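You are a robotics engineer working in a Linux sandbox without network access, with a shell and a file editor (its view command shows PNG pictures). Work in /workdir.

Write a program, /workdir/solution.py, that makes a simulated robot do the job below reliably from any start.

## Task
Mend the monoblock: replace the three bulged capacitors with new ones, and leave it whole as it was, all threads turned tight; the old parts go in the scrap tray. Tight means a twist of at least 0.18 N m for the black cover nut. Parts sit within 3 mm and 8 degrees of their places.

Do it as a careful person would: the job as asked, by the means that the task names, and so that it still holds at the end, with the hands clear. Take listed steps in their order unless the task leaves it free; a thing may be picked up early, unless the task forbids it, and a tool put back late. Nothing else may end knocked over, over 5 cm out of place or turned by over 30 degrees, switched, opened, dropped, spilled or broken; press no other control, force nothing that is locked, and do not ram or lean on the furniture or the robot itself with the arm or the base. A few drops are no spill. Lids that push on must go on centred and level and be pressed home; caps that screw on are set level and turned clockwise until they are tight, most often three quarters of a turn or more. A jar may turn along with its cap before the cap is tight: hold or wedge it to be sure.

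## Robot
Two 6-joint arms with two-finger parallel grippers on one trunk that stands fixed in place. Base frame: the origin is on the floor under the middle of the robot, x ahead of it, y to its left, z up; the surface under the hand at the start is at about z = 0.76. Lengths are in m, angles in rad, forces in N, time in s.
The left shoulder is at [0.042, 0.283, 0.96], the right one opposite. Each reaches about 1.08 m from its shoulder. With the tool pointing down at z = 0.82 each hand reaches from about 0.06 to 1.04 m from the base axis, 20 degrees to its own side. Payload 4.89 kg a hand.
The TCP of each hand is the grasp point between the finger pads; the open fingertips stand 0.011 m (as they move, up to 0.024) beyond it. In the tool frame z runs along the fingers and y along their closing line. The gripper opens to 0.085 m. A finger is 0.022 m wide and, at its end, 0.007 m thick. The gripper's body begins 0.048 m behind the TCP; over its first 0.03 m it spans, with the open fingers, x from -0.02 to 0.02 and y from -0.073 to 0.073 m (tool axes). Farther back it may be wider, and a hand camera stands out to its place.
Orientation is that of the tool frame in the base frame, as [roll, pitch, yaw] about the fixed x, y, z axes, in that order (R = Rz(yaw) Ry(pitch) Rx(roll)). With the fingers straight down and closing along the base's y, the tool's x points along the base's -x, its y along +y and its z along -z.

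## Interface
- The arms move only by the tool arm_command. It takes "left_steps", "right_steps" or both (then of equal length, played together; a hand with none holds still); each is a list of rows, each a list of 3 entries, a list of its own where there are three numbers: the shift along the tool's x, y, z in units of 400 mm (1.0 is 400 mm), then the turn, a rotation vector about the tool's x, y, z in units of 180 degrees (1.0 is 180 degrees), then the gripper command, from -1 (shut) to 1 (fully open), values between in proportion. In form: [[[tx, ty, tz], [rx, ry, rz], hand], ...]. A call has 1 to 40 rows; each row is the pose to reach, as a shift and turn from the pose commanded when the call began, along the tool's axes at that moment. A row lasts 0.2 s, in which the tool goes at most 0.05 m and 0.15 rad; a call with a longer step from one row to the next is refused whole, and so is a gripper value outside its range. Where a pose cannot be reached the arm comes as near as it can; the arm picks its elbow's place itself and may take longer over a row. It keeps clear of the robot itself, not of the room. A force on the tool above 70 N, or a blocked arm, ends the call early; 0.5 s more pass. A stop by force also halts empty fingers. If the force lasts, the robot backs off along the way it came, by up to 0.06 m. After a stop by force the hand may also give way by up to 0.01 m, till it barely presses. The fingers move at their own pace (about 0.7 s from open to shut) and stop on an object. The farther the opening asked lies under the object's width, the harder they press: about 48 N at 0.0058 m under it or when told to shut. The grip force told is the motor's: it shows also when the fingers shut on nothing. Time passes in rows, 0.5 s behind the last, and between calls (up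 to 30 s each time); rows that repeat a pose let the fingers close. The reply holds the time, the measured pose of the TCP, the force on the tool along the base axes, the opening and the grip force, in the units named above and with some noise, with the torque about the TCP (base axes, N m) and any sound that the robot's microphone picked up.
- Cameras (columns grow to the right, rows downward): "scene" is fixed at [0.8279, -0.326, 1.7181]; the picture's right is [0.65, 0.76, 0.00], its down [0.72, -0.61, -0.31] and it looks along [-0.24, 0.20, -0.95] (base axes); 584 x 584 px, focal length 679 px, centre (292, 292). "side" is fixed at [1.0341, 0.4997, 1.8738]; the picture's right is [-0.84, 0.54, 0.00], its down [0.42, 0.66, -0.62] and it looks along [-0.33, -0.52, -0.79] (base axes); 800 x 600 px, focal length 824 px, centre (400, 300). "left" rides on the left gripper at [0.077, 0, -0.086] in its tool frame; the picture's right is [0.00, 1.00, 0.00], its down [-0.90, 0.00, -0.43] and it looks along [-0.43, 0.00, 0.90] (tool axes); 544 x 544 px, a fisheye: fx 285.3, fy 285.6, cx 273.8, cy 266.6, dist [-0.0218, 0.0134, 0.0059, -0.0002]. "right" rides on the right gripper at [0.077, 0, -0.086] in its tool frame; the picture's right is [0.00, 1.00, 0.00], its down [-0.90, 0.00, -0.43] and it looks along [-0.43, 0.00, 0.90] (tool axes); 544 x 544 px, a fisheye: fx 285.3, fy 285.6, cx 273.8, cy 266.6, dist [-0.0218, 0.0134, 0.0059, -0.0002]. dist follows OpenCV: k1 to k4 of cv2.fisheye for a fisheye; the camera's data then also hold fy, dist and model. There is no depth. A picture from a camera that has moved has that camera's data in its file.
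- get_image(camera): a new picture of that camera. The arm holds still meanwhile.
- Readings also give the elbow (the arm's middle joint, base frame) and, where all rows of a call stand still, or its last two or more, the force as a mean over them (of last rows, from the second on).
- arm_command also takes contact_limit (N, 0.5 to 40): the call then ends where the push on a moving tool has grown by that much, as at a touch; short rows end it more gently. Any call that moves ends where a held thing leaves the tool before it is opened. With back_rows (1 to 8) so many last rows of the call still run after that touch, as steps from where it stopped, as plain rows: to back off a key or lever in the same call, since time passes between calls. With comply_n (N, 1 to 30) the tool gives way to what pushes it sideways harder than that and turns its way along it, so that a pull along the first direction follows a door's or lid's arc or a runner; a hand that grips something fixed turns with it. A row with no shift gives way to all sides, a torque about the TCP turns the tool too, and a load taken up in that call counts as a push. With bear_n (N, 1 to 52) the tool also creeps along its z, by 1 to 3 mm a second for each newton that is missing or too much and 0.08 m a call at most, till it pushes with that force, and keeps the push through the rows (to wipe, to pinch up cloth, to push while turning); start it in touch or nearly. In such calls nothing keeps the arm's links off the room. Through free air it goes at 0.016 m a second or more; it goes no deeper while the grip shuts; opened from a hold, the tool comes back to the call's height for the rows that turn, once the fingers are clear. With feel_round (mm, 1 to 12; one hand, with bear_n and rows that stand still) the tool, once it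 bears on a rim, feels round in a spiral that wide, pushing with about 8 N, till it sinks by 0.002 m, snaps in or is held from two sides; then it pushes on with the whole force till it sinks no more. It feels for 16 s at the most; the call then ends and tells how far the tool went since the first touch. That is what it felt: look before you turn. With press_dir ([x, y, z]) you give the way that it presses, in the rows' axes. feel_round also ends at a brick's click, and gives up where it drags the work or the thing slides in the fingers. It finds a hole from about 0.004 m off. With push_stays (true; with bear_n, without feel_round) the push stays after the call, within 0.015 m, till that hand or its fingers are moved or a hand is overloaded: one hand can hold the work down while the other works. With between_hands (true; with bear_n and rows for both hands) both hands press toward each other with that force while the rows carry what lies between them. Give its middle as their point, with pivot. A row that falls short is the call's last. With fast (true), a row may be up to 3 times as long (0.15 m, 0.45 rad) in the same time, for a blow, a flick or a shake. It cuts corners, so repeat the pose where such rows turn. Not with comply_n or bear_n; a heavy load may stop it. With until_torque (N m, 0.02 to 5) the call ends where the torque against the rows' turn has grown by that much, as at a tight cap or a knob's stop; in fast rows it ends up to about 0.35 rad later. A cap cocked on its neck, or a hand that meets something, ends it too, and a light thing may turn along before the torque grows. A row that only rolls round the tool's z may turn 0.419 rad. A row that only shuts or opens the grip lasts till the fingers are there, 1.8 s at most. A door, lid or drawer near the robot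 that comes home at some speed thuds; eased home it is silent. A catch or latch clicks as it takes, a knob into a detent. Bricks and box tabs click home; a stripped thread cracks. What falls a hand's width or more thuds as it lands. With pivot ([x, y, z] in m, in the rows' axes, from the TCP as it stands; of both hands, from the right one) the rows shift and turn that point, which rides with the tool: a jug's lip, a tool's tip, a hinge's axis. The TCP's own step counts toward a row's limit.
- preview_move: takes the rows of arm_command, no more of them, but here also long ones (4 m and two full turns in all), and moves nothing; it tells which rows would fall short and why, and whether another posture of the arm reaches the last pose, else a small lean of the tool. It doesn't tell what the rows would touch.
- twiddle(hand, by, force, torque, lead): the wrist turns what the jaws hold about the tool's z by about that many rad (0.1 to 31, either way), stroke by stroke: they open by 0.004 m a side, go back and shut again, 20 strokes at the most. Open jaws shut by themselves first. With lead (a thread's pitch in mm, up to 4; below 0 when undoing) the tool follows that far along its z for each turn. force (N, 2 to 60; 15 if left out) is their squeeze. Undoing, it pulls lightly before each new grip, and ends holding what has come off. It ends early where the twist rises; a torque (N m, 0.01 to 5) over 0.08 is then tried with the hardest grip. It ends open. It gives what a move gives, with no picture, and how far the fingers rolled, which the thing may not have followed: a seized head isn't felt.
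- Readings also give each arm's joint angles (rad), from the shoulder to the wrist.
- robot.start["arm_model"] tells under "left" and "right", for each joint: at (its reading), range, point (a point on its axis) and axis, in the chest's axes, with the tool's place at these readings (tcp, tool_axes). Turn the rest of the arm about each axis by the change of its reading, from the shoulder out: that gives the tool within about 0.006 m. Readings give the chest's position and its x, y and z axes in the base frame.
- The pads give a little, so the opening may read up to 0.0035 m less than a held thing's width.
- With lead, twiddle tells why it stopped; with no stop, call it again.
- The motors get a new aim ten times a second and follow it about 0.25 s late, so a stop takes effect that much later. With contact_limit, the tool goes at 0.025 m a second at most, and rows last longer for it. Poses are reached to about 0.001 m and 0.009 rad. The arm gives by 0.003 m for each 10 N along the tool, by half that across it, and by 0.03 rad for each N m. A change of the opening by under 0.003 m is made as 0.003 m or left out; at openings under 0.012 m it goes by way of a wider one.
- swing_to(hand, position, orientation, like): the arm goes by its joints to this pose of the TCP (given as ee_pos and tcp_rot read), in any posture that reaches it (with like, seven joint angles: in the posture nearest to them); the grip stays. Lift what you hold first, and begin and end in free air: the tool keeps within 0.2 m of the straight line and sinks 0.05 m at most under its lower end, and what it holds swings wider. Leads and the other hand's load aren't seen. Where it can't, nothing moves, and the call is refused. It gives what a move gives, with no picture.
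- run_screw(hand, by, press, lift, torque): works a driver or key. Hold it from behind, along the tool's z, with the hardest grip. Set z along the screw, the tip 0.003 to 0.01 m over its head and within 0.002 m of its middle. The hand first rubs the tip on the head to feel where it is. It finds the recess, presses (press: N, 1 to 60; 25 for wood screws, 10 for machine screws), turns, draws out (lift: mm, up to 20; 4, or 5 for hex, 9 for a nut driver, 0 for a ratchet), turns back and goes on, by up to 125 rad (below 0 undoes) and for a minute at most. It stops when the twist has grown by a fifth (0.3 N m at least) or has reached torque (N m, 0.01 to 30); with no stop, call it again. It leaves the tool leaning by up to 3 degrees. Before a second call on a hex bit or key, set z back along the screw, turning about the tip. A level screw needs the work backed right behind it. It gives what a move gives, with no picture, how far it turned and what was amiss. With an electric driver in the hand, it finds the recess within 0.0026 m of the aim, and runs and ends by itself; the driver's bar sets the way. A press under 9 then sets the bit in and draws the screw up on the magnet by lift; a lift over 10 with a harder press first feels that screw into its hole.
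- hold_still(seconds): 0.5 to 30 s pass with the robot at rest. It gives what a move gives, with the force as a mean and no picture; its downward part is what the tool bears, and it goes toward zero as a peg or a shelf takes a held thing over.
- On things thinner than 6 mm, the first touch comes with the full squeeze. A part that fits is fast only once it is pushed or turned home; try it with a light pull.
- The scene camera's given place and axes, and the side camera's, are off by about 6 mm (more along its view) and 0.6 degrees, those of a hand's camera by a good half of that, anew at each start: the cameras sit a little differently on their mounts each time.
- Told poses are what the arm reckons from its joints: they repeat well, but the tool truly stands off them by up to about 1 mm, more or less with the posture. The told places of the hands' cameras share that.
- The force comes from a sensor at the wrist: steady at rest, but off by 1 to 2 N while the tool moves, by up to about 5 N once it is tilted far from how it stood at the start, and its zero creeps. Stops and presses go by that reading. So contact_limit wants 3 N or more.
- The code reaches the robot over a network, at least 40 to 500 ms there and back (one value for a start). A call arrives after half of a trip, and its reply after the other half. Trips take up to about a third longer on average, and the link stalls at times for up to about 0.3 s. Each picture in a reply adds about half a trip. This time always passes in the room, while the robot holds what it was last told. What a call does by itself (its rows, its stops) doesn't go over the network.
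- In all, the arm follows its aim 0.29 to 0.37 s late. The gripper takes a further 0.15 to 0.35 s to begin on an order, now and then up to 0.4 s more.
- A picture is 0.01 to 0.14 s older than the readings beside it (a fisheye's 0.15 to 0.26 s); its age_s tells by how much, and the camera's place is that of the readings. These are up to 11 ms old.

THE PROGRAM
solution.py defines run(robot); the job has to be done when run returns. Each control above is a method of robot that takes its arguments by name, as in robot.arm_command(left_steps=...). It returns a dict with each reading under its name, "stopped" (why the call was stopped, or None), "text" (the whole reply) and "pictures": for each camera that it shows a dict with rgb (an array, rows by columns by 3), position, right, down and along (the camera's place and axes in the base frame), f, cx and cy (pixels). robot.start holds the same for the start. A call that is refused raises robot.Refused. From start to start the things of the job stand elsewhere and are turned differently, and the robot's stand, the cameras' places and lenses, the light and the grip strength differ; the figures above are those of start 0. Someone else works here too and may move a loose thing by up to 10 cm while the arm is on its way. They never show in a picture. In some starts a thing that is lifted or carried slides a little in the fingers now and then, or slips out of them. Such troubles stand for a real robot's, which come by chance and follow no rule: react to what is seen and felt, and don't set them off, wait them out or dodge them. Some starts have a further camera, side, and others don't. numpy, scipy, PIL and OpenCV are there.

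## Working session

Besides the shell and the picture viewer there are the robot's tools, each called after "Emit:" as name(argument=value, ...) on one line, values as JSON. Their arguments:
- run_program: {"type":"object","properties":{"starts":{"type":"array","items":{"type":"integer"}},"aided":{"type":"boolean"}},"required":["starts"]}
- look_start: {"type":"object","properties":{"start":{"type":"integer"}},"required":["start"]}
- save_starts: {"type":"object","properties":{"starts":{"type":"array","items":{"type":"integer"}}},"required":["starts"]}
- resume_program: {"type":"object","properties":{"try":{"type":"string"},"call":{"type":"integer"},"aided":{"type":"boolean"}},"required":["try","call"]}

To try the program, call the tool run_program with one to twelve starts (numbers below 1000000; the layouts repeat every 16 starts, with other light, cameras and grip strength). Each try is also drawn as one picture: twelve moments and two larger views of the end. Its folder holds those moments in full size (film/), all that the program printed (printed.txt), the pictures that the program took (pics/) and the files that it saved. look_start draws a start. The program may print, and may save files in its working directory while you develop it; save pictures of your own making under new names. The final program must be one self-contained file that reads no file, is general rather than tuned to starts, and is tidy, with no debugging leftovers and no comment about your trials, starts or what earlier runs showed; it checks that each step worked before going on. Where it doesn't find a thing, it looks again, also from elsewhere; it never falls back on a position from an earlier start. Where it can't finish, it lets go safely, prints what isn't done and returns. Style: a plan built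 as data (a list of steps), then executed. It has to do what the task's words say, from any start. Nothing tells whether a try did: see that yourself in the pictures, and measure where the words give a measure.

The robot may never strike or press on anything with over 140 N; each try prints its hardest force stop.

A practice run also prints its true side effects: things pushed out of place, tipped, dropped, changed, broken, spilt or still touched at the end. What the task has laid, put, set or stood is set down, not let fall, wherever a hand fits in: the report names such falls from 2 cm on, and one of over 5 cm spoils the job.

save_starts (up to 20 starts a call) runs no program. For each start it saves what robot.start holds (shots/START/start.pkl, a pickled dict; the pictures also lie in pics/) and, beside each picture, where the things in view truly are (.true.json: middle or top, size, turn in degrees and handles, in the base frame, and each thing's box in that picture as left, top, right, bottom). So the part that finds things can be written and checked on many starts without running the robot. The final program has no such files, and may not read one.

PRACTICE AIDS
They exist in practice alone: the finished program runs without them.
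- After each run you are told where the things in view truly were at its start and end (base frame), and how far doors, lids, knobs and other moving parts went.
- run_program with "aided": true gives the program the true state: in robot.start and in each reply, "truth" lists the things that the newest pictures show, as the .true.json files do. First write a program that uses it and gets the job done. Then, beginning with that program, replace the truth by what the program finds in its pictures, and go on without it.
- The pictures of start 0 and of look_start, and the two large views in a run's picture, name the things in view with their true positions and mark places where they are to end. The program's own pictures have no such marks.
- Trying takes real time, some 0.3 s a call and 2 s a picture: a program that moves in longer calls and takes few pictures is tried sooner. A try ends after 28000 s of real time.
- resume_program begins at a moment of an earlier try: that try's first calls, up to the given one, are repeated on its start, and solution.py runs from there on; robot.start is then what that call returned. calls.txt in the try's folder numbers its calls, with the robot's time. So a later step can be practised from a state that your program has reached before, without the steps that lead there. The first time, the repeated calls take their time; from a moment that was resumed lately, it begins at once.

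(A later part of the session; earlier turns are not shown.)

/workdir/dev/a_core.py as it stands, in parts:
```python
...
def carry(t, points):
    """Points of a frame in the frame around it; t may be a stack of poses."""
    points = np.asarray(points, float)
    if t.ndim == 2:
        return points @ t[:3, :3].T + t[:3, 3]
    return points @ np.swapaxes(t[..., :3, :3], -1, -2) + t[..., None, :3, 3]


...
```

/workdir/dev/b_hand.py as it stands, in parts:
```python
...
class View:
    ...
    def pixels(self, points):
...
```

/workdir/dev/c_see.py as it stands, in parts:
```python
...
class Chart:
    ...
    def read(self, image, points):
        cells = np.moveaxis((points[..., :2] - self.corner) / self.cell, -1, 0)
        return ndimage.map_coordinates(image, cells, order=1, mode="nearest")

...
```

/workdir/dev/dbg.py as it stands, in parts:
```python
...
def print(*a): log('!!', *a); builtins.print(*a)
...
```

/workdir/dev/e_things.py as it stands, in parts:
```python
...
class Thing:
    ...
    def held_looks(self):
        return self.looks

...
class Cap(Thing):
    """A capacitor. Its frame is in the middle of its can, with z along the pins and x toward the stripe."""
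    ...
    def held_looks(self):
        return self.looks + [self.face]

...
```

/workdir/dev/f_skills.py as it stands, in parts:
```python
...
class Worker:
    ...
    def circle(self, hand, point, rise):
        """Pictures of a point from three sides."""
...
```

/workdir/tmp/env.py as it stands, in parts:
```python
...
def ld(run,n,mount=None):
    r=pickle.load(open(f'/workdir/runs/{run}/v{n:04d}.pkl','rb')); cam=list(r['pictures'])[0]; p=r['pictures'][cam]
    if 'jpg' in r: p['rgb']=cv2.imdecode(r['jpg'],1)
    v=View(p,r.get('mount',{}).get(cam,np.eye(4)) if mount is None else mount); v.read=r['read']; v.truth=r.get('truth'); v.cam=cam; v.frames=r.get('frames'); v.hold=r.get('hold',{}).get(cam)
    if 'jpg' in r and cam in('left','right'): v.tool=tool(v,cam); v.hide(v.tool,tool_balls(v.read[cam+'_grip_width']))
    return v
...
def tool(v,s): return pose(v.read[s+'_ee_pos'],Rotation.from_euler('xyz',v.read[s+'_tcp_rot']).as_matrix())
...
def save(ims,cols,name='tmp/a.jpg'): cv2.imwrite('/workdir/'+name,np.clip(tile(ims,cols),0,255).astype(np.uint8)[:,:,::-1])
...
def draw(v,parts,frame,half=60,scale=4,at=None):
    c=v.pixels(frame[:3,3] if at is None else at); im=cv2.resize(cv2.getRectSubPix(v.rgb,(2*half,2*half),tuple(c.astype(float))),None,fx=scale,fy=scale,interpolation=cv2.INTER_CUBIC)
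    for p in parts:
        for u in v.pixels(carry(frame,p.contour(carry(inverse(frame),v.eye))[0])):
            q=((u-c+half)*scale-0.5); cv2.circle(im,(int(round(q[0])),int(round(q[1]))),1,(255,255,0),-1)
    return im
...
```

```bash
cd /workdir; sed -n 270,500p dev/g_job.py; cat dev/dbg.py
```

```text
                self.find_monoblock(hand, carry(nut.seat, UP * nut.clear_height), 0.06)
                continue
            if abs(self.lower(hand, top)) < 0.004:
                self.wind(hand, nut, -2 * half)
                if hand.holds_fast():
                    hand.held, nut.mounted, nut.frame = None, True, flat_pose(*(hand.now @ hand.hold)[:3, 3])
                    self.regrip(hand, nut, 2 * half)
                    return hand, half
            hand.shift(UP * 0.015)
        raise Trouble("a cover nut does not take its thread")

    def tighten(self, hand, nut, free):
        """Turns on little by little, reading the twist at rest. Tells whether the nut has stood a good one."""
        twists = [0.0]
        for _ in range(26):
            self.wind(hand, nut, -0.06 if twists[-1] < 0.7 * TIGHT else -0.035, rest=2)
            twists.append(hand.twist - free)
            if np.mean(twists[-2:]) > TIGHT:
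                return True
        return np.convolve(twists, np.ones(3) / 3).max() > 0.85 * TIGHT

    def screw_on(self, nut):
        hand, half = self.grip_nut(nut, -1) if nut.mounted else self.start_thread(nut)
        start = yaw_of(hand.aim)

        def back():
            return self.regrip(hand, nut, (start - yaw_of(hand.aim) + 0.2) % (2 * np.pi) - 0.2)

        for _ in range(int(70 / (2 * half))):
            if self.wind(hand, nut, -2 * half, until_torque=0.12) and self.tighten(hand, nut, back()):
                hand.grip(nut.width + 0.011)
                hand.slide(backed(hand.aim, 0.025), 0.014)
                if nut.frame[2, 3] - (self.chassis.frame @ nut.seat)[2, 3] > 0.003:
                    raise Trouble("a cover nut binds above the cover")
                return
            back()
        raise Trouble("a cover nut does not get tight")

    # ---- bulged capacitors

    def pull(self, hand, cap):
        """Pulls a capacitor out of its socket while the other hand holds the chassis down."""
        holder = self.other(hand)
        self.find_monoblock(hand, carry(cap.seat, -UP * Cap.HALF), 0.06)
        rests, levers = self.chassis.rests(cap.seat[1, 3])
        clear = self.room.leeway(holder, pose(UP * 0.004) @ rests, 0.0) > 0.003
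        rests, levers = pose(UP * 0.012) @ rests[clear], np.minimum(levers[clear], 1.0)
        holding = [np.vstack([arm_balls(holder, t, 0.0) for t in (shifted(rest, -UP * 0.012), rest, backed(rest, HOVER))]) for rest in rests]
        grasps, costs = cap.top_grasps()
        tools, opening = cap.frame @ grasps, Cap.width + 0.012
        costs += 0.4 * tools[:, 1, 0] * np.sign(holder.chain.base[1]) - 2 * tools[:, 1, 2] * np.sign(holder.chain.base[1])
        costs += 0.2 * self.dice.random(len(costs)) + 10 * (self.room.leeway(hand, tools, opening, [cap], 0.025) < 0.003)
        pairs = []
        for k in np.argsort(costs)[:min(16, (costs < 5).sum())]:
            pulling = np.vstack([arm_balls(hand, shifted(tools[k], UP * z), Cap.width) for z in (0, 0.022)])
            gaps = np.array([ball_gap(balls, pulling) for balls in holding])
            pairs += [(30 * min(gap, 0.018) + lever, grasps[k], rest) for gap, lever, rest in zip(gaps, levers, rests) if gap > 0.005]
        if not pairs:
            raise Trouble("the two hands find no room at a bulged capacitor")
        _, grasp, rest = max(pairs, key=lambda pair: pair[0])
        self.hover(hand, cap, grasp, opening)
        self.take_hold(hand, cap, grasp)
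        holder.opening = 0.0
        self.go(holder, backed(rest, HOVER), alone=False)
        try:
            holder.slide(rest, 0.014)
            holder.press(32)
            self.lift(hand, cap, 0.022, limit=40, step=0.002)
        finally:
            holder.play([rest] + straight(rest, backed(rest, HOVER), 0.014))

    def discard(self, hand, contents):
        """Sets the held capacitor down in the tray, away from its contents, so that it topples across the tray."""
        spots = grid(np.linspace(-0.048, 0.048, 13), (0, -0.012, 0.012), [0.004])
        if hand.hold[2, 2] > 0.75:
            ways = [shifted(Cap.upright(yaw), UP * Cap.PINS) for yaw in (0, np.pi, QUARTER, -QUARTER)]
        else:
            ways = [Cap.lying(yaw, hand.hold) for yaw in (QUARTER, -QUARTER, 0, np.pi)]
        room = np.minimum(cdist(spots, contents).min(1, initial=1), 0.04)
        costs = (np.abs(spots[:, 1]) / 2 - room - np.abs(spots[:, 0]) / 10)[:, None] + (0, 0, 0.02, 0.02)
        if not self.set_down(hand, self.tray.frame @ spread(ways, spots), costs.ravel(), base=self.tray):
            raise Trouble("there is no free place in the scrap tray")

    def scrap(self, cap):
        hand, number = self.fitter, self.bulged.index(cap) + 1
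        for _ in range(3):
            contents = self.tray.contents(self.locate(hand, self.tray, rise=0.07))
            if not cap.mounted:
                if len(contents) > 110 * number:
                    cap.frame = None
                    return
                self.locate(hand, cap, outside=[self.tray])
                cap.mounted = np.linalg.norm(cap.middle() - (self.chassis.frame @ cap.seat)[:3, 3]) < 0.004
            if cap.mounted:
                self.pull(hand, cap)
            elif way := self.choose([hand], cap, *cap.grasps()) or self.choose([hand], cap, *cap.top_grasps()):
                self.pick(cap, *way)
            else:
                break
            self.discard(hand, contents)
        raise Trouble("a bulged capacitor is not in the scrap tray")

    # ---- new capacitors

    def examine(self):
        """Looks closely at the next new capacitor. Returns it, and whether it stands with its stripe showing."""
        if not self.loose or min(cap.tries for cap in self.loose) > 6:
            self.hunt()
        if not self.loose:
            raise Trouble("no new capacitor is to be seen")
        cap = min(self.loose, key=lambda cap: (cap.tries > 3) + (not cap.standing) / 2 + apart(cap.frame, self.foams[0].frame))
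        cap.tries += 4
        views = self.locate(self.fitter if self.fitter.reaches(cap.middle()) else self.nearest(cap.middle()), cap)
        cap.tries -= 3
        cap.read_ends(views, self.room)
        if outline_distance(self.board.solids()[0], cap.middle()) > -0.02:
            self.room.map(self.views + views, self.board, self.loose)
        marked = cap.read_stripe(views, cap.frame) if cap.standing else None
        cap.frame = cap.frame if marked is None else marked
        return cap, marked is not None

    def stand(self, hand):
        """Stands the held capacitor with its pins in a foam strip's slot; tells whether that could be done."""
        view = self.check_hold(hand)
        if (marked := hand.held.read_stripe([view], view.tool @ hand.hold)) is not None:
            hand.hold = inverse(view.tool) @ marked
        elif hand.hold[2, 2] < 0.9:
            return False
        for foam in self.foams:
            frames = foam.berths()
            if self.set_down(hand, frames, self.crowding(frames, np.zeros((1, 3)), 0.12), base=foam, clear=Cap.PINS):
                return True
        return False

    def lay_out(self, hand):
        """Lays the held capacitor on the board where the fitter can take it at a slant."""
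        rim, slant = heading(np.arange(8) * np.pi / 4) * 0.03, cap_grasp(0.0, 0.91, 1, 0, 0)
        spots = self.room.free_spots(rim, [0.0], 0.004)
        costs = self.crowding(spots, rim, 0.03) + np.linalg.norm(spots[:, :3, 3] - self.foams[0].middle(), axis=1)
        frames = spread([Cap.lying(yaw, hand.hold) for yaw in np.arange(12) * np.pi / 6], spots[:, :3, 3])

        def handy(frame):
            return self.room.leeway(self.fitter, cap_frame(frame[:3, 3], frame[:3, 2]) @ slant, 0.04)[0] > 0.005

        if not self.set_down(hand, frames, np.repeat(costs, 12) + 0.02 * self.dice.random(len(frames)), handy):
            raise Trouble("there is no free place for a new capacitor")

    def move_on(self, cap):
        """Brings a new capacitor a step nearer to standing in the foam."""
        hands = [self.fitter, self.other(self.fitter)]

        def stands(hand, grasp):
            frames = np.concatenate([foam.berths() for foam in self.foams])
            return any(True for _ in self.berths(hand, inverse(grasp), Cap.width + 0.016, frames, np.zeros(len(frames))))

        if cap.misses < 2 and (way := self.choose(hands, cap, *cap.slanted_grasps(), stands, 0.0015)):
            self.pick(cap, *way)
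            if not self.stand(way[0]):
                self.lay_out(way[0])
        elif way := self.choose(hands, cap, *cap.grasps()) or self.choose(hands, cap, *cap.grasps(), least=-0.003):
            self.pick(cap, *way)
            self.lay_out(way[0])
        else:
            cap.tries += 3
            raise Trouble("a new capacitor lies where the hands cannot take it")

    def plug_in(self, hand, cap):
        """Feels the held capacitor's pins into their socket and pushes it home."""
        for force in (30, 30, 38, 45):
            seat = self.chassis.frame @ cap.seat
            if self.sight(self.chassis, self.bring(hand, seat, 0.024)) is None:
                self.find_monoblock(hand, cap.seat[:3, 3], 0.08)
                self.bring(hand, seat := self.chassis.frame @ cap.seat, 0.024)
            if self.lower(hand, seat, Cap.PINS) < Cap.PINS + 0.003:
                hand.feel_round(force, 3)
                if hand.heard("snap") or hand.load_above(seat) < 0.002 and hand.holds_fast():
                    self.release(hand, seat)
                    cap.mounted = True
                    return
            hand.shift(UP * 0.015)
        raise Trouble("a new capacitor does not go into its socket")

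    def fit_new(self, y):
        hand, top = self.fitter, (ROW, y, CIRCUIT + 2 * Cap.HALF)
        for _ in range(8):
            if cap := next((cap for cap in self.spares if cap.mounted and cap.seat[1, 3] == y), None):
                frame, match = cap.refit(self.find_monoblock(hand, top, 0.06), cap.frame)
                if match > GOOD_MATCH and np.linalg.norm(frame[:3, 3] - cap.middle()) < 0.0025:
                    return
                cap.mounted = False
                raise Trouble("a new capacitor does not sit home")
            cap, marked = self.examine()
            if marked:
                cap.seat = self.chassis.socket(self.find_monoblock(hand, top, 0.06), y)
                seat = self.chassis.frame @ cap.seat
                if way := self.choose([hand], cap, *cap.top_grasps(), lambda hand, grasp: self.room.leeway(
                        hand, seat @ grasp, Cap.width + 0.012, [cap])[0] > 0.002):
                    self.pick(cap, *way)
                    self.plug_in(hand, cap)
                    continue
            self.move_on(cap)
        raise Trouble("no new capacitor could be brought to its socket")

    # ---- after trouble

    def let_go(self):
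        """Brings both hands into free air, empty."""
        for hand in self.hands:
            if not hand.held and self.room.clearance([hand.now], hand.balls())[0] < 0.02:
                hand.relax()
                hand.grip(min(hand.width + 0.008, 0.085))
                hand.slide(hand.chain.within_reach(backed(hand.aim, 0.03)), 0.005, contact_limit=15)
        for hand in self.hands:
            if hand.held in self.bulged:
                self.discard(hand, self.tray.contents(self.locate(hand, self.tray, rise=0.07)))
            elif hand.held in self.spares:
                if not self.stand(hand):
                    self.lay_out(hand)
            elif hand.held:
                self.put_aside(hand)

    def set_down_anywhere(self):
        for hand in self.hands:
            if hand.held:
                hand.feel(-UP * 0.25)
                self.release(hand, hand.now @ hand.hold)

    def withdraw(self):
        for hand in self.hands:
            self.park(hand)


import pickle, time, traceback, builtins, io, copyreg
np.set_printoptions(precision=4, suppress=True, linewidth=200)
LOG = open('log.txt', 'w', buffering=1)
def log(*a, **k): builtins.print(*a, file=LOG, **k)
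def print(*a): log('!!', *a); builtins.print(*a)
_call = Link.call
TRUTH = [[]]
COUNT = [0]
T0 = time.time()
def _logged(self, name, **a):
    r = _call(self, name, **a)
    COUNT[0] += 1
    if r.get('truth'): TRUTH[0] = r['truth']
    if name == 'get_image':
        d = dict(r); d['read'] = {k: v for k, v in self.last.items() if k not in ('pictures', 'truth', 'arm_model')}
        d['pictures'] = {c: dict(p, rgb=None) for c, p in r['pictures'].items()}
        d['jpg'] = cv2.imencode('.png', np.asarray(r['pictures'][a['camera']]['rgb']))[1]
        job = JOB[0]
        if job:
            d['mount'] = {h.side: h.mount for h in job.hands}
            d['frames'] = [(t.name, t.frame) for t in job.room.things]
            d['hold'] = {h.side: (h.held.name, h.hold) for h in job.hands if h.held}
        pickle.dump(d, open('v%04d.pkl' % COUNT[0], 'wb'))
        log('   [%d] pic %s' % (COUNT[0], a['camera']))
    else:
        s = a.get('hand') or ('left' if 'left_steps' in a else 'right')
        extra = [l[:170] for l in r['text'].split('\n') if not l.startswith(('stops so far', 'left_', 'right_', 't:', 'chest', 'right joints', 'left joints'))]
        opt = {k: v for k, v in a.items() if not k.endswith('steps') and k not in ('hand', 'press_dir')}
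        log('   [%d] %.1f %s n%d' % (COUNT[0], r['t'], s[0].upper(), len(a.get(s + '_steps', []))), *['%.4f' % x for x in r[s + '_ee_pos']], 'y%.3f' % wrap(r[s + '_tcp_rot'][2] + np.pi), 'F', *r[s + '_force'], 'Tz', r[s + '_ft_torque'][2],
            'w', r[s + '_grip_width'], r[s + '_grip_force'], opt or '', extra or '')
    return r
Link.call = _logged
JOB = [None]
def show(x):
    if isinstance(x, np.ndarray) and x.shape == (4, 4): return '<%.4f %.4f %.4f y%.1f z%s>' % (*x[:3, 3], np.degrees(yaw_of(x)), x[:3, 2].round(2))
    if isinstance(x, Thing): return x.name + (show(x.frame) if x.frame is not None else '')
    if isinstance(x, Hand): return x.side
    if isinstance(x, View): return 'view'
    if isinstance(x, (list, tuple)): return '(' + ' '.join(show(y) for y in x[:4]) + ')'
    if isinstance(x, (float, np.floating)): return '%.4f' % x
    if isinstance(x, np.ndarray): return str(x) if x.size < 5 else 'arr%d' % len(x)
    return 'fn' if callable(x) else str(x)
def traced(cls, *names):
    for n in names:
        if hasattr(cls, n):
            def make(f, n=n):
                def g(self, *a, **k):
                    t0 = time.process_time()
                    r = f(self, *a, **k)
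                    log('  ', n, *[show(x) for x in a if not isinstance(x, (list, View))][:3], '->', show(r) if n != 'locate' else '', ('cpu %.1f' % (time.process_time() - t0)) if n == 'choose' else 'm%.2f' % LAST[0] if n == 'sight' else '')
                    return r
                return g
            setattr(cls, n, make(getattr(cls, n)))
traced(Worker, 'locate', 'choose', 'lower', 'sight', 'set_down')
traced(Job, 'nut_work', 'examine', 'stand', 'tighten')
traced(Hand, 'holds_fast')
traced(Cap, 'read_stripe')
traced(Chassis, 'socket')
traced(Tray, 'contents')
_fit = fit
LAST = [0]
def fit(*a, **k):
    r = _fit(*a, **k); LAST[0] = r[1]; return r
_ch = Worker.check_hold
def _ch2(self, hand):
    old = hand.hold.copy(); r = _ch(self, hand)
    log('   hold', hand.held.name, 'match %.2f' % LAST[0], 'shift', ((hand.hold - old)[:3, 3] * 1000).round(2), 'turn', np.degrees(turn_between(old, hand.hold)).round(2)); return r
Worker.check_hold = _ch2
class _P(pickle.Pickler):
    def persistent_id(self, o):
        if isinstance(o, Link): return 'link'
        if isinstance(o, type) and globals().get(o.__name__) is o: return o.__name__
        if isinstance(o, Prism): return None
_carry_out = carry_out
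STEP = [0]
def carry_out(job, name, *a):
    JOB[0] = job
    log('== step', STEP[0], name, 'call', COUNT[0], 'wall %d' % (time.time() - T0))
    for v in job.views: v.layers = {}
    views = job.views
    job.views = []
    for v in views:
        w = View.__new__(View); w.__dict__ = dict(v.__dict__, rgb=cv2.imencode('.png', v.rgb.astype(np.uint8))[1]); job.views.append(w)
    with open('state%02d.pkl' % STEP[0], 'wb') as f: _P(f).dump((COUNT[0], job))
    job.views = views
    STEP[0] += 1
    if STEP[0] > STOP: return False
    try: return _carry_out(job, name, *a)
    except Exception:
        log(traceback.format_exc()); builtins.print(traceback.format_exc()[-600:]); return False
def restore(data, link):
    class U(pickle.Unpickler):
        def persistent_load(self, i): return link if i == 'link' else globals()[i]
    n, job = U(io.BytesIO(data)).load()
    for v in job.views: v.rgb = cv2.imdecode(v.rgb, 1).astype(np.float32)
    return n, job
RESUME, STOP = None, 99
def run(robot):
    if robot.start['t'] > 0:
        import glob
        best = []
        for f in [f for pattern in RESUME for f in glob.glob('/workdir/runs/' + pattern)]:
            n, job = restore(open(f, 'rb').read(), Link(robot))
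            t = float([l for l in open(f[:-11] + 'calls.txt') if l.startswith('%d ' % n)][0].split()[1])
            best.append((sum(np.linalg.norm(h.aim[:3, 3] - h.now[:3, 3]) for h in job.hands) + 0.001 * abs(t - robot.start['t']), f, n, job))
        off, f, COUNT[0], job = min(best, key=lambda b: b[0]); STEP[0] = int(f[-6:-4]); print('resumed', f[13:], '%.4f' % off)
    else: job = Job(robot)
    steps = plan(job)[STEP[0]:]
    while steps and carry_out(job, *steps[0]): steps.pop(0)
    print('LEFT', len(steps), 't', job.link.last['t'])
```

```bash
cd /workdir; cat tmp/env.py tmp/ed.py tmp/lg.sh tmp/hl.sh tmp/mk_all.sh; cat tmp/mock.py; ls runs | tail -30; df -h . | tail -1
```

```text
import pickle,glob,sys,time,json,os
for f in os.environ.get('PARTS','a_core b_hand c_see d_space e_things f_skills g_job h_run').split():
    if os.path.exists(f'/workdir/dev/{f}.py'): exec(compile(open(f'/workdir/dev/{f}.py').read(),f'dev/{f}.py','exec'))
np.set_printoptions(precision=4,suppress=True,linewidth=170)
def ld(run,n,mount=None):
    r=pickle.load(open(f'/workdir/runs/{run}/v{n:04d}.pkl','rb')); cam=list(r['pictures'])[0]; p=r['pictures'][cam]
    if 'jpg' in r: p['rgb']=cv2.imdecode(r['jpg'],1)
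    v=View(p,r.get('mount',{}).get(cam,np.eye(4)) if mount is None else mount); v.read=r['read']; v.truth=r.get('truth'); v.cam=cam; v.frames=r.get('frames'); v.hold=r.get('hold',{}).get(cam)
    if 'jpg' in r and cam in('left','right'): v.tool=tool(v,cam); v.hide(v.tool,tool_balls(v.read[cam+'_grip_width']))
    return v
def nums(run): return [int(f[-8:-4]) for f in sorted(glob.glob(f'/workdir/runs/{run}/v*.pkl'))]
def tool(v,s): return pose(v.read[s+'_ee_pos'],Rotation.from_euler('xyz',v.read[s+'_tcp_rot']).as_matrix())
def tile(ims,cols):
    h=max(i.shape[0] for i in ims); w=max(i.shape[1] for i in ims)
    ims=[cv2.copyMakeBorder(i,0,h-i.shape[0],0,w-i.shape[1],0) for i in ims]
    while len(ims)%cols: ims.append(np.zeros_like(ims[0]))
    return np.vstack([np.hstack(ims[i:i+cols]) for i in range(0,len(ims),cols)])
def save(ims,cols,name='tmp/a.jpg'): cv2.imwrite('/workdir/'+name,np.clip(tile(ims,cols),0,255).astype(np.uint8)[:,:,::-1])
def survey(s):
    M=pickle.load(open('/workdir/tmp/mounts.pkl','rb')); run=f'013_start{s}'
    vs=[ld(run,n) for n in nums(run)]
    for v in vs: v.frame=v.told@M[s,v.cam]; v.hide(tool(v,v.cam),tool_balls(0.085))
    T={}
    for v in vs:
        for t in v.truth: T[t['name'],tuple(t.get('centre',t.get('top')))]=t
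    return vs,list(T.values())
ALL=(1,2,4,7,8,9,10,11,12,13,14,15)
def draw(v,parts,frame,half=60,scale=4,at=None):
    c=v.pixels(frame[:3,3] if at is None else at); im=cv2.resize(cv2.getRectSubPix(v.rgb,(2*half,2*half),tuple(c.astype(float))),None,fx=scale,fy=scale,interpolation=cv2.INTER_CUBIC)
    for p in parts:
        for u in v.pixels(carry(frame,p.contour(carry(inverse(frame),v.eye))[0])):
            q=((u-c+half)*scale-0.5); cv2.circle(im,(int(round(q[0])),int(round(q[1]))),1,(255,255,0),-1)
    return im
def state(run,k):
    import io
    class U(pickle.Unpickler):
        def persistent_load(self,i): return LINK if i=='link' else globals()[i]
    n,job=U(open(f'/workdir/runs/{run}/state{k:02d}.pkl','rb')).load()
    for v in job.views: v.rgb=cv2.imdecode(v.rgb,1).astype(np.float32)
    return job
class LINK: last={}
def mapim(room,views):
    ch=room.chart; pl=ch.plane(room.bench)
    st=np.array([np.where(v.sample(v.usable,pl)[...,None]>0,v.sample(v.rgb,pl),np.nan) for v in views]); im=np.nan_to_num(np.nanmedian(st,0)).astype(np.uint8)
    im=cv2.resize(im,None,fx=2.5,fy=2.5)
    for (z,d),c in zip(room.bare+room.clutter,[(0,255,255),(255,255,255),(255,0,0),(255,0,255),(0,0,255)]):
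        cs=cv2.findContours((cv2.resize(d,None,fx=2.5,fy=2.5)>0).astype(np.uint8),cv2.RETR_LIST,cv2.CHAIN_APPROX_NONE)[0]; cv2.drawContours(im,cs,-1,c,1)
    return im[::-1,::-1]
def sub(f,a,b):
    s=open(f'/workdir/dev/{f}.py').read(); assert s.count(a)==1,(f,s.count(a),a); open(f'/workdir/dev/{f}.py','w').write(s.replace(a,b))
def between(f,a,b,new):
    s=open(f'/workdir/dev/{f}.py').read(); assert s.count(a)==1,(f,s.count(a),a); i=s.index(a); j=s.index(b,i+len(a)) if b else len(s); open(f'/workdir/dev/{f}.py','w').write(s[:i]+new+s[j:])
#!/bin/bash
# lg.sh run from to  (compact log)
awk -v a=$2 -v b=$3 '{ if (match($0,/^   \[[0-9]+\]/)) { n=substr($0,5,RLENGTH-5)+0 } if (n>=a && n<=b) print }' /workdir/runs/$1/log.txt | grep -v '\] pic' | sed -E "s/^ +//; s/\['contact_limit'/[cl/; s/'contact_limit'/cl/; s/\[.stopped in row ([0-9]+) \([a-z]+ hand\): (.{0,40}).*/STOP\1 \2/; s/ z\[[-0. ]*1\.\]//g" | cut -c1-${4:-150}
#!/bin/bash
# hl.sh run from to  (high-level log)
awk -v a=$2 -v b=$3 '{ if (match($0,/^   \[[0-9]+\]/)) { n=substr($0,5,RLENGTH-5)+0; if ($0 ~ /heard|out of reach/ && n>=a && n<=b) { match($0,/heard[^\x27]*|out of reach/); print n, substr($0,RSTART,RLENGTH)} } else if (n>=a && n<=b) print n, $0 }' /workdir/runs/$1/log.txt | sed -E "s/ +/ /g; s/ z\[[-0. ]*1\. ?\]//g; s/arr[0-9]+ //g; s/ capacitor/C/g; s/ -> $//; s/0\.([0-9]{3})[0-9]/.\1/g" | cut -c1-${4:-150}
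cd /workdir; (python3 tmp/mock.py 0 1 2 4 7 8 9 > tmp/m1.txt 2>&1 & python3 tmp/mock.py 3 10 11 12 13 14 15 > tmp/m2.txt 2>&1; wait); cat tmp/m1.txt tmp/m2.txt | uniq -c | cut -c5-200
exec(open('/workdir/tmp/env.py').read())
import io, builtins, traceback
class Robot:
    class Refused(Exception): pass
    def __init__(self,s):
        self.start=pickle.load(open(f'/workdir/shots/{s}/start.pkl','rb')); self.r={k:v for k,v in self.start.items() if k not in('pictures','arm_model')}; self.calls=0
        self.chain={h:Chain(self.start,h) for h in('left','right')}; self.rows=0
    def arm_command(self,**a):
        h='left' if 'left_steps' in a else 'right'; r=self.r=dict(self.r); self.calls+=1
        t0=pose(r[h+'_ee_pos'],Rotation.from_euler('xyz',r[h+'_tcp_rot']).as_matrix()); prev=t0; r['text']=''; r['stopped']=None
        for sh,ro,g in a[h+'_steps']:
            t=t0@pose(np.array(sh)*0.4,spin(np.array(ro)*np.pi)); d=inverse(prev)@t; rv=Rotation.from_matrix(d[:3,:3]).as_rotvec(); self.rows+=1
            if np.linalg.norm(d[:3,3])>0.0501 or np.linalg.norm(rv)>(0.419 if np.abs(rv[:2]).max()<0.01 else 0.1501): raise self.Refused('step')
            if self.chain[h].joints(t)[1]<0: r['text']='out of reach'; builtins.print('   OUT OF REACH',t[:3,3],traceback.extract_stack()[-6].name,traceback.extract_stack()[-5].name)
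            elif abs(self.chain[h].joints(t)[0][5]-self.chain[h].joints(prev)[0][5])>1: builtins.print('   ROLL JUMP',traceback.extract_stack()[-5].name)
            prev=t
        r[h+'_ee_pos']=prev[:3,3].tolist(); r[h+'_tcp_rot']=Rotation.from_matrix(prev[:3,:3]).as_euler('xyz').tolist()
        w=(g+1)/2*0.085; r[h+'_grip_width']=max(w,self.stop.get(h,0))
        if w>self.stop.get(h,0): self.stop[h]=0
        r['t']+=0.2*len(a[h+'_steps'])+0.8
        return r
class Dummy:
    def __init__(self,tool): self.tool=tool
    def hide_load(self,b): pass
def prepared(s):
    f=f'/workdir/tmp/prep{s}.pkl'
    if not os.path.exists(f):
        robot=Robot(s); job=Job(robot)
        if s in ALL:
            vs,T=survey(s); job.views=vs; room=job.room; room.bench=0.76
            C=[t for t in T if t['name']=='finned cover'][0]['centre']; middle=vec(C[:2],0.76)
            for thing,height,reach in [(job.cover,0.042,0.15),(job.board,0,0.2)]+[(t,0,(0.25,0.5)) for t in [job.tray]+job.foams]: assert thing.find(vs,room,middle+UP*height,reach)
            job.follow(job.cover); job.note_spares(vs)
        else: job=state(f'017_start{s}',2); room=job.room
        pickle.dump(dict(bench=room.bench,frames=[t.frame for t in room.things if t not in job.spares],spares=[c.frame for c in job.spares],maps=(room.chart.__dict__,room.clutter,room.bare)),open(f,'wb'))
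    d=pickle.load(open(f,'rb')); robot=Robot(s); robot.stop={}; job=Job(robot); room=job.room; room.bench=d['bench']
    for t,fr in zip(room.things,d['frames']): t.frame=fr
    for fr in d['spares']: job.spares.append(Cap('blue')); job.spares[-1].frame=fr
    room.things+=job.spares; room.chart=Chart.__new__(Chart); room.chart.__dict__=d['maps'][0]; room.clutter,room.bare=d['maps'][1:]
    return robot,job
def patch():
    Hand.look=lambda self: Dummy(self.now)
    def locate(self,hand,thing,spot=None,rise=0.05,outside=()): return self.circle(hand,thing.middle() if spot is None else carry(thing.frame,spot),rise)
    Worker.locate=locate; Worker.sight=lambda self,thing,view: thing.frame; Worker.check_hold=lambda self,hand: hand.look()
    def pinch(self,w): self.link.robot.stop[self.side]=w; self.grip(max(w-0.007,0)); return True
    Hand.pinch=pinch
    def lower(self,hand,frame,clear=0.0): hand.slide(frame@inverse(hand.hold)); return 0.0
    Worker.lower=lower
    Hand.press=lambda self,f: (self.shift(-UP*0.012), VERB and builtins.print("     press",self.aim[:3,3].round(3),self.aim[:3,2].round(2))); Hand.feel_round=lambda *a: None
    Hand.holds_fast=lambda self: self.held is not None
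    g=globals(); g['fit']=lambda views,parts,frame,*a: (frame,1.0)
    Tray.contents=lambda self,views: np.tile(self.floor[:1],(1000,1))
    Chassis.socket=lambda self,views,y: shifted(Cap.upright(QUARTER),(ROW,y,CIRCUIT))
    Cap.read_ends=lambda *a: None; Room.map=lambda *a: None
    def stripe(self,views,frame):
        if not hasattr(self,'marked'): self.marked=1; return frame@flat_pose(0,0,0,RNG.uniform(-3.1,3.1))
        return frame
    Cap.read_stripe=stripe
    def hunt(self):
        for place in carry(self.board.frame, grid((0.15, -0.03), (0.24, 0.08, -0.08, -0.24), [0.03])): self.circle(self.nearest(place), place, 0.12)
    Job.hunt=hunt
    w=Job.wind
    def wind(self,hand,nut,angle,*a,**k): return w(self,hand,nut,angle,*a,**k) or ('until_torque' in k)
    Job.wind=wind
    Job.tighten=lambda self,hand,nut,free: setattr(nut,'frame',self.chassis.frame@nut.seat) or True
    for n in('pick','set_down','pull'):
        def mk(f,n=n):
            def h(self,*a,**k):
                r=f(self,*a,**k)
                if VERB and n=='set_down': builtins.print('     set',a[0].side,r,(a[0].aim@pose(UP*HOVER)@a[0].hold)[:3,3].round(3))
                if VERB and n=='pick': builtins.print('     pick',a[0].name,a[1].side,(a[1].aim@a[1].hold)[:3,3].round(3),'z',a[1].aim[:3,2].round(2),a[3])
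                return r
            return h
        setattr(Job,n,mk(getattr(Job,n)))
RNG=np.random.default_rng(1); VERB=int(os.environ.get('V',0))
if __name__=='__main__':
    jobs=[(int(s),*prepared(int(s))) for s in sys.argv[1:]]; patch()
    for s,robot,job in jobs:
        t0=time.time(); print('=== start',s,len(job.spares))
        for k,(name,action,*things) in list(enumerate(plan(job)))[2:]:
            for _ in range(3):
                try: action(*things); break
                except Trouble as e:
                    print('  step',k,name,':',e,[f.name for f in traceback.extract_tb(e.__traceback__)[1:]]); attempt('let go',job.let_go)
            else: break
        print('  done to',k,'calls',robot.calls,'t %.0f cpu %.0f'%(robot.r['t'],time.time()-t0))
012_start16
013_start1
013_start10
013_start11
013_start12
013_start13
013_start14
013_start15
013_start2
013_start4
013_start7
013_start8
013_start9
014_start0
014_start11
015_start0
016_start0
017_start0
017_start11
017_start3
017_start9
018_start0
019_start0
019_start1
019_start11
019_start13
019_start2
019_start5
019_start6
019_start8
/dev/vda        252G  6.0G   76G   8% /
```

```bash
cd /workdir; grep -E '^==|^!!' runs/019_start13/log.txt | cut -c1-100; grep -n -E 'lower|read_stripe|hold new|stand' runs/019_start13/log.txt | sed -E "s/ +/ /g; s/ z\[[-0. ]*1\. ?\]//g; s/arr[0-9]+ //g; s/ capacitor/C/g; s/0\.([0-9]{3})[0-9]/.\1/g" | cut -c1-150 | sed -n 8,90p
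```

```text
== step 0 find the monoblock call 0 wall 0
== step 1 look the bench over call 4 wall 6
== step 2 unscrew a cover nut call 38 wall 99
== step 3 unscrew a cover nut call 110 wall 398
== step 4 lift off the cover call 183 wall 641
== step 5 lift off the hold-down bar call 207 wall 686
== step 6 pull a bulged capacitor and scrap it call 234 wall 731
== step 7 pull a bulged capacitor and scrap it call 277 wall 860
== step 8 pull a bulged capacitor and scrap it call 324 wall 1031
== step 9 fit a new capacitor call 368 wall 1185
== step 10 fit a new capacitor call 419 wall 1376
== step 11 fit a new capacitor call 573 wall 1899
== step 12 put the hold-down bar back call 660 wall 2169
== step 13 put the cover back call 693 wall 2247
== step 14 screw a cover nut tight call 722 wall 2329
== step 15 screw a cover nut tight call 792 wall 2693
== step 16 take the hands clear call 859 wall 2993
!! LEFT 0 t 1629.7
462: read_stripe <.808 -.245 .799 y-0.0> -> <.808 -.245 .799 y86.1> 
484: hold newC match 0.53 shift [-0.4 0.05 0.05] turn [ 0.01 0.4 -0. ]
490: lower right <.810 .032 .808 y90.0> .007 -> .006 
495: hold newC match 0.56 shift [-0.18 0.05 0.27] turn [ 0.01 0.17 -0. ]
506: hold newC match 0.55 shift [-0.15 0.06 0.25] turn [ 0.01 0.24 -0. ]
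510: lower right <.811 .036 .808 y90.3> .007 -> .006 
550: hold newC match 0.63 shift [-0.72 0.02 0.47] turn [ 0. -0.64 0. ]
557: lower right <.688 -.109 .784 y0.0 z[ 0.5 -0.87 0. ]> .000 -> -.000 
582: hold newC match 0.61 shift [-0.97 0.03 0.33] turn [-0. -0.08 -0. ]
583: read_stripe <.686 -.109 .803 y-158.9 z[ 0.49 -0.87 -0. ]> -> <.686 -.109 .803 y-150.7 z[ 0.49 -0.87 -0. ]> 
586: hold newC match 0.69 shift [-0.36 0.04 0.59] turn [0. 0.17 0. ]
598: hold newC match 0.72 shift [-0.32 0.04 0.49] turn [ 0. -0.16 0. ]
605: lower right <.808 -.162 .800 y90.0> .007 -> .005 
609: hold newC match 0.75 shift [-0.3 0.04 0.4 ] turn [ 0. -0.17 0. ]
617: lower right <.809 -.238 .800 y90.3> .007 -> .004 
621: hold newC match 0.78 shift [-0.29 0.05 0.35] turn [ 0. -0.17 0. ]
629: lower right <.808 -.219 .800 y90.1> .007 -> .004 
633: hold newC match 0.80 shift [-0.16 0.04 0.22] turn [ 0. -0.14 0. ]
641: lower right <.808 -.200 .800 y90.4> .007 -> .004 
646: hold newC match 0.79 shift [-0.18 0.04 0.2 ] turn [ 0. -0.17 0. ]
657: hold newC match 0.81 shift [-0.11 0.03 0.15] turn [ 0. -0.01 0. ]
661: lower right <.733 -.195 .800 y90.0> .007 -> .003 
666: stand right -> True 
674: read_stripe <.727 -.203 .802 y-130.2 z[ 0.22 0.26 -0.94]> -> <.727 -.203 .802 y119.5 z[ 0.22 0.26 -0.94]> 
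694: hold newC match 0.44 shift [-1.43 0.03 -0.17] turn [ 0.01 -1.65 -0. ]
702: lower right <.811 -.005 .809 y90.4> .007 -> .006 
707: hold newC match 0.59 shift [-0.94 0.04 0.43] turn [ 0.01 -2.04 -0. ]
715: lower right <.811 -.005 .809 y90.4> .007 -> .005 
750: hold newC match 0.53 shift [-1.16 0.02 0.31] turn [-0. -0. 0.01]
757: lower right <.688 -.109 .784 y150.0 z[0.5 0.87 0. ]> .000 -> -.001 
780: hold newC match 0.53 shift [-0.36 0.05 0.07] turn [ 0. -0.43 0. ]
781: read_stripe <.688 -.108 .803 y57.6 z[0.51 0.86 0.01]> -> <.688 -.108 .803 y146.5 z[0.51 0.86 0.01]> 
784: hold newC match 0.46 shift [-0.37 0.05 0.27] turn [ 0.01 -0.17 0.01]
792: lower right <.808 -.162 .800 y89.9> .007 -> -.001 
797: stand right -> True 
805: read_stripe <.808 -.162 .799 y-0.0> -> <.808 -.162 .799 y89.5> 
825: hold newC match 0.59 shift [-0.68 0.05 0.18] turn [0. 0.31 0. ]
833: lower right <.812 -.047 .808 y90.3> .007 -> .005 
881: lower left <.811 -.006 .825 y0.3> .008 -> .001 
917: lower left <.789 -.006 .801 y0.2> .053 -> .001 
953: lower left <.790 .077 .855 y75.3> -> -.001 
1038: lower right <.791 -.087 .855 y4.9> -> -.001 
```

```bash
cd /workdir; sed -n 578,668p runs/019_start13/log.txt | sed -E "s/^ +//; s/\['contact_limit'/[cl/; s/'contact_limit'/cl/; s/\[.stopped in row ([0-9]+) \([a-z]+ hand\): (.{0,40}).*/STOP\1 \2/; s/ z\[[-0. ]*1\.\]//g" | cut -c1-140 | sed -n 1,48p
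```

```text
[463] 853.0 R n8 0.6808 -0.0984 0.7993 y-1.046 F 1.5 0.2 2.9 Tz -0.1 w 0.0374 0.1 {cl: 4.0} 
[464] 855.1 R n1 0.6808 -0.0982 0.7994 y-1.053 F 2.1 0.6 2.5 Tz -0.15 w 0.0248 43.4  
[465] 857.0 R n5 0.6805 -0.0983 0.8185 y-1.055 F 2.0 0.2 1.4 Tz -0.16 w 0.0248 43.8 {cl: 15} 
[466] pic right
hold new capacitor match 0.61 shift [-0.97  0.03  0.33] turn [-0.   -0.08 -0.  ]
read_stripe <0.6869 -0.1096 0.8039 y-158.9 z[ 0.49 -0.87 -0.  ]> -> <0.6869 -0.1096 0.8039 y-150.7 z[ 0.49 -0.87 -0.  ]> 
[467] 862.9 R n23 0.7961 -0.1704 0.8397 y-2.608 F 2.1 -0.7 0.9 Tz 0.12 w 0.0248 43.1  
[468] pic right
hold new capacitor match 0.69 shift [-0.36  0.04  0.59] turn [0.   0.17 0.  ]
sight foam strip<0.8084 -0.2097 0.7721 y-0.0> -> None m0.00
[469] 867.3 R n16 0.8084 -0.2097 0.8350 y-1.727 F -0.2 0.1 0.0 Tz 0.01 w 0.0248 43.9  
[470] pic right
[471] 869.8 R n6 0.8083 -0.2097 0.8347 y0.273 F 0.4 -0.3 -1.0 Tz 0.0 w 0.0248 43.3  
[472] pic right
[473] 872.2 R n6 0.8083 -0.2095 0.8352 y2.273 F 0.4 0.4 -0.9 Tz 0.0 w 0.0248 43.7  
[474] pic right
locate right foam strip<0.8085 -0.2095 0.7725 y-0.1> ->  
[475] 882.2 R n40 0.7962 -0.1710 0.8474 y-2.412 F 2.4 -0.5 -0.1 Tz 0.09 w 0.0248 43.3  
[476] 883.9 R n4 0.7957 -0.1703 0.8405 y-2.606 F 2.1 0.5 0.5 Tz 0.0 w 0.0248 43.3  
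[477] pic right
hold new capacitor match 0.72 shift [-0.32  0.04  0.49] turn [ 0.   -0.16  0.  ]
[478] 885.4 R n1 0.7957 -0.1702 0.8407 y-2.605 F 2.1 0.3 0.9 Tz 0.01 w 0.0248 43.2  
[479] 886.8 R n3 0.7958 -0.1705 0.8262 y-2.605 F 3.1 -0.3 0.1 Tz 0.13 w 0.0248 43.4 {cl: 5} 
[480] 888.2 R n2 0.7958 -0.1705 0.8263 y-2.605 F 2.8 -0.3 0.4 Tz 0.1 w 0.0248 43.6  
[481] 889.4 R n2 0.7951 -0.1699 0.8262 y-2.605 F 3.6 0.1 0.0 Tz 0.11 w 0.0248 43.3  
[482] 890.7 R n2 0.7951 -0.1699 0.8262 y-2.605 F 3.8 0.0 0.4 Tz 0.13 w 0.0248 43.2  
[483] 892.8 R n14 0.7952 -0.1699 0.8195 y-2.606 F 2.5 0.3 1.7 Tz 0.02 w 0.0248 43.3 {cl: 3.0} STOP7 the force on the tool changed by as much
lower right <0.8084 -0.1627 0.8001 y90.0> 0.0070 -> 0.0053 
[484] 894.0 R n1 0.7951 -0.1698 0.8344 y-2.604 F 2.1 -0.2 -1.2 Tz 0.05 w 0.0248 43.5  
[485] 896.2 R n7 0.7955 -0.2459 0.8414 y-2.604 F 2.2 0.6 0.5 Tz 0.0 w 0.0248 43.5  
[486] pic right
hold new capacitor match 0.75 shift [-0.3   0.04  0.4 ] turn [ 0.   -0.17  0.  ]
sight foam strip<0.8085 -0.2095 0.7725 y-0.1> -> <0.8089 -0.2097 0.7725 y0.2> m0.72
[487] 897.6 R n1 0.7955 -0.2458 0.8415 y-2.604 F 2.7 0.3 0.8 Tz 0.05 w 0.0248 43.3  
[488] 899.1 R n3 0.7955 -0.2459 0.8265 y-2.604 F 3.0 -0.4 0.9 Tz 0.14 w 0.0248 43.4 {cl: 5} 
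[489] 900.4 R n2 0.7955 -0.2459 0.8266 y-2.604 F 3.2 -0.7 1.1 Tz 0.18 w 0.0248 43.7  
[490] 901.6 R n2 0.7966 -0.2456 0.8271 y-2.604 F 2.3 -0.9 0.8 Tz 0.14 w 0.0248 43.3  
[491] 903.0 R n2 0.7959 -0.2451 0.8269 y-2.604 F 2.6 -1.1 -0.1 Tz 0.17 w 0.0248 43.5  
[492] 905.3 R n14 0.7962 -0.2457 0.8196 y-2.604 F 2.9 0.5 0.9 Tz 0.03 w 0.0248 43.4 {cl: 3.0} STOP8 the force on the tool changed by as much
lower right <0.8090 -0.2381 0.8001 y90.3> 0.0070 -> 0.0049 
[493] 906.4 R n1 0.7959 -0.2455 0.8344 y-2.605 F 2.3 0.5 0.9 Tz 0.0 w 0.0248 43.6  
[494] 907.7 R n2 0.7947 -0.2267 0.8414 y-2.605 F 2.7 -0.5 0.8 Tz 0.12 w 0.0248 43.1  
[495] pic right
hold new capacitor match 0.78 shift [-0.29  0.05  0.35] turn [ 0.   -0.17  0.  ]
sight foam strip<0.8085 -0.2095 0.7725 y-0.1> -> <0.8087 -0.2100 0.7725 y0.0> m0.68
[496] 909.2 R n1 0.7947 -0.2268 0.8413 y-2.609 F 2.7 -0.1 0.2 Tz 0.08 w 0.0248 43.5  
[497] 910.6 R n3 0.7949 -0.2268 0.8272 y-2.609 F 2.7 -0.7 1.7 Tz 0.14 w 0.0248 43.2 {cl: 5} 
[498] 911.9 R n2 0.7958 -0.2275 0.8271 y-2.609 F 2.7 0.4 0.6 Tz 0.05 w 0.0248 43.3  
```

```bash
cd /workdir; cat > tmp/t1.py <<'E'
exec(open('/workdir/tmp/env.py').read())
run='019_start13'
ims=[]
for n in (466,477,486,495):
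    v=ld(run,n)
    for t in v.truth:
        if 'new' in t['name'] or 'foam' in t['name']: print(n,t)
    cap=Cap('blue'); fr=v.tool@v.hold[1]
    print(fr)
    im=draw(v,cap.held_looks(),fr,70,3)
    c=v.pixels(fr[:3,3]); q=(v.pixels(carry(fr,(0.0105,0,-0.015)))-c+70)*3; cv2.circle(im,tuple(q.astype(int)),3,(255,0,0),-1)
    ims.append(im)
save(ims,4)
E
python3 tmp/t1.py | cut -c1-260 | head -30
```

```text
466 {'name': 'new capacitor', 'centre': [0.886, 0.026, 0.772], 'size': [0.025, 0.025, 0.037], 'yaw': 1.0, 'tilt': 90, 'foot_top_z': [0.76, 0.785]}
466 {'name': 'new capacitor', 'centre': [0.688, -0.112, 0.803], 'size': [0.025, 0.025, 0.037], 'yaw': 30.0, 'tilt': 90, 'foot_top_z': [0.79, 0.817]}
466 {'name': 'new capacitor', 'centre': [0.811, 0.036, 0.806], 'size': [0.025, 0.025, 0.037], 'yaw': -90.0, 'tilt': 1, 'foot_top_z': [0.787, 0.825]}
[[-0.0042  0.8714  0.4906  0.6863]
 [-0.0015  0.4906 -0.8714 -0.1087]
 [-1.     -0.0044 -0.0008  0.8035]
 [ 0.      0.      0.      1.    ]]
477 {'name': 'new capacitor', 'centre': [0.886, 0.026, 0.772], 'size': [0.025, 0.025, 0.037], 'yaw': 1.0, 'tilt': 90, 'foot_top_z': [0.76, 0.785]}
477 {'name': 'new capacitor', 'centre': [0.808, -0.163, 0.824], 'size': [0.025, 0.025, 0.037], 'yaw': -65.0, 'tilt': 1, 'foot_top_z': [0.806, 0.843]}
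477 {'name': 'new capacitor', 'centre': [0.811, 0.036, 0.806], 'size': [0.025, 0.025, 0.037], 'yaw': -90.0, 'tilt': 1, 'foot_top_z': [0.787, 0.825]}
[[-0.0008  1.     -0.0014  0.8085]
 [ 1.      0.0008 -0.0004 -0.1627]
 [-0.0004 -0.0014 -1.      0.8269]
 [ 0.      0.      0.      1.    ]]
486 {'name': 'new capacitor', 'centre': [0.886, 0.026, 0.772], 'size': [0.025, 0.025, 0.037], 'yaw': 1.0, 'tilt': 90, 'foot_top_z': [0.76, 0.785]}
486 {'name': 'new capacitor', 'centre': [0.808, -0.238, 0.825], 'size': [0.025, 0.025, 0.037], 'yaw': -65.0, 'tilt': 1, 'foot_top_z': [0.807, 0.844]}
486 {'name': 'new capacitor', 'centre': [0.811, 0.036, 0.806], 'size': [0.025, 0.025, 0.037], 'yaw': -90.0, 'tilt': 1, 'foot_top_z': [0.787, 0.825]}
[[-0.0019  1.     -0.0052  0.8085]
 [ 1.      0.0019 -0.0034 -0.2383]
 [-0.0034 -0.0052 -1.      0.8273]
 [ 0.      0.      0.      1.    ]]
495 {'name': 'new capacitor', 'centre': [0.886, 0.026, 0.772], 'size': [0.025, 0.025, 0.037], 'yaw': 1.0, 'tilt': 90, 'foot_top_z': [0.76, 0.785]}
495 {'name': 'new capacitor', 'centre': [0.807, -0.219, 0.825], 'size': [0.025, 0.025, 0.037], 'yaw': -65.0, 'tilt': 0, 'foot_top_z': [0.807, 0.844]}
495 {'name': 'new capacitor', 'centre': [0.811, 0.036, 0.806], 'size': [0.025, 0.025, 0.037], 'yaw': -90.0, 'tilt': 1, 'foot_top_z': [0.787, 0.825]}
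[[-0.001   1.     -0.007   0.8078]
 [ 1.      0.001  -0.0043 -0.2191]
 [-0.0043 -0.007  -1.      0.8268]
 [ 0.      0.      0.      1.    ]]
```

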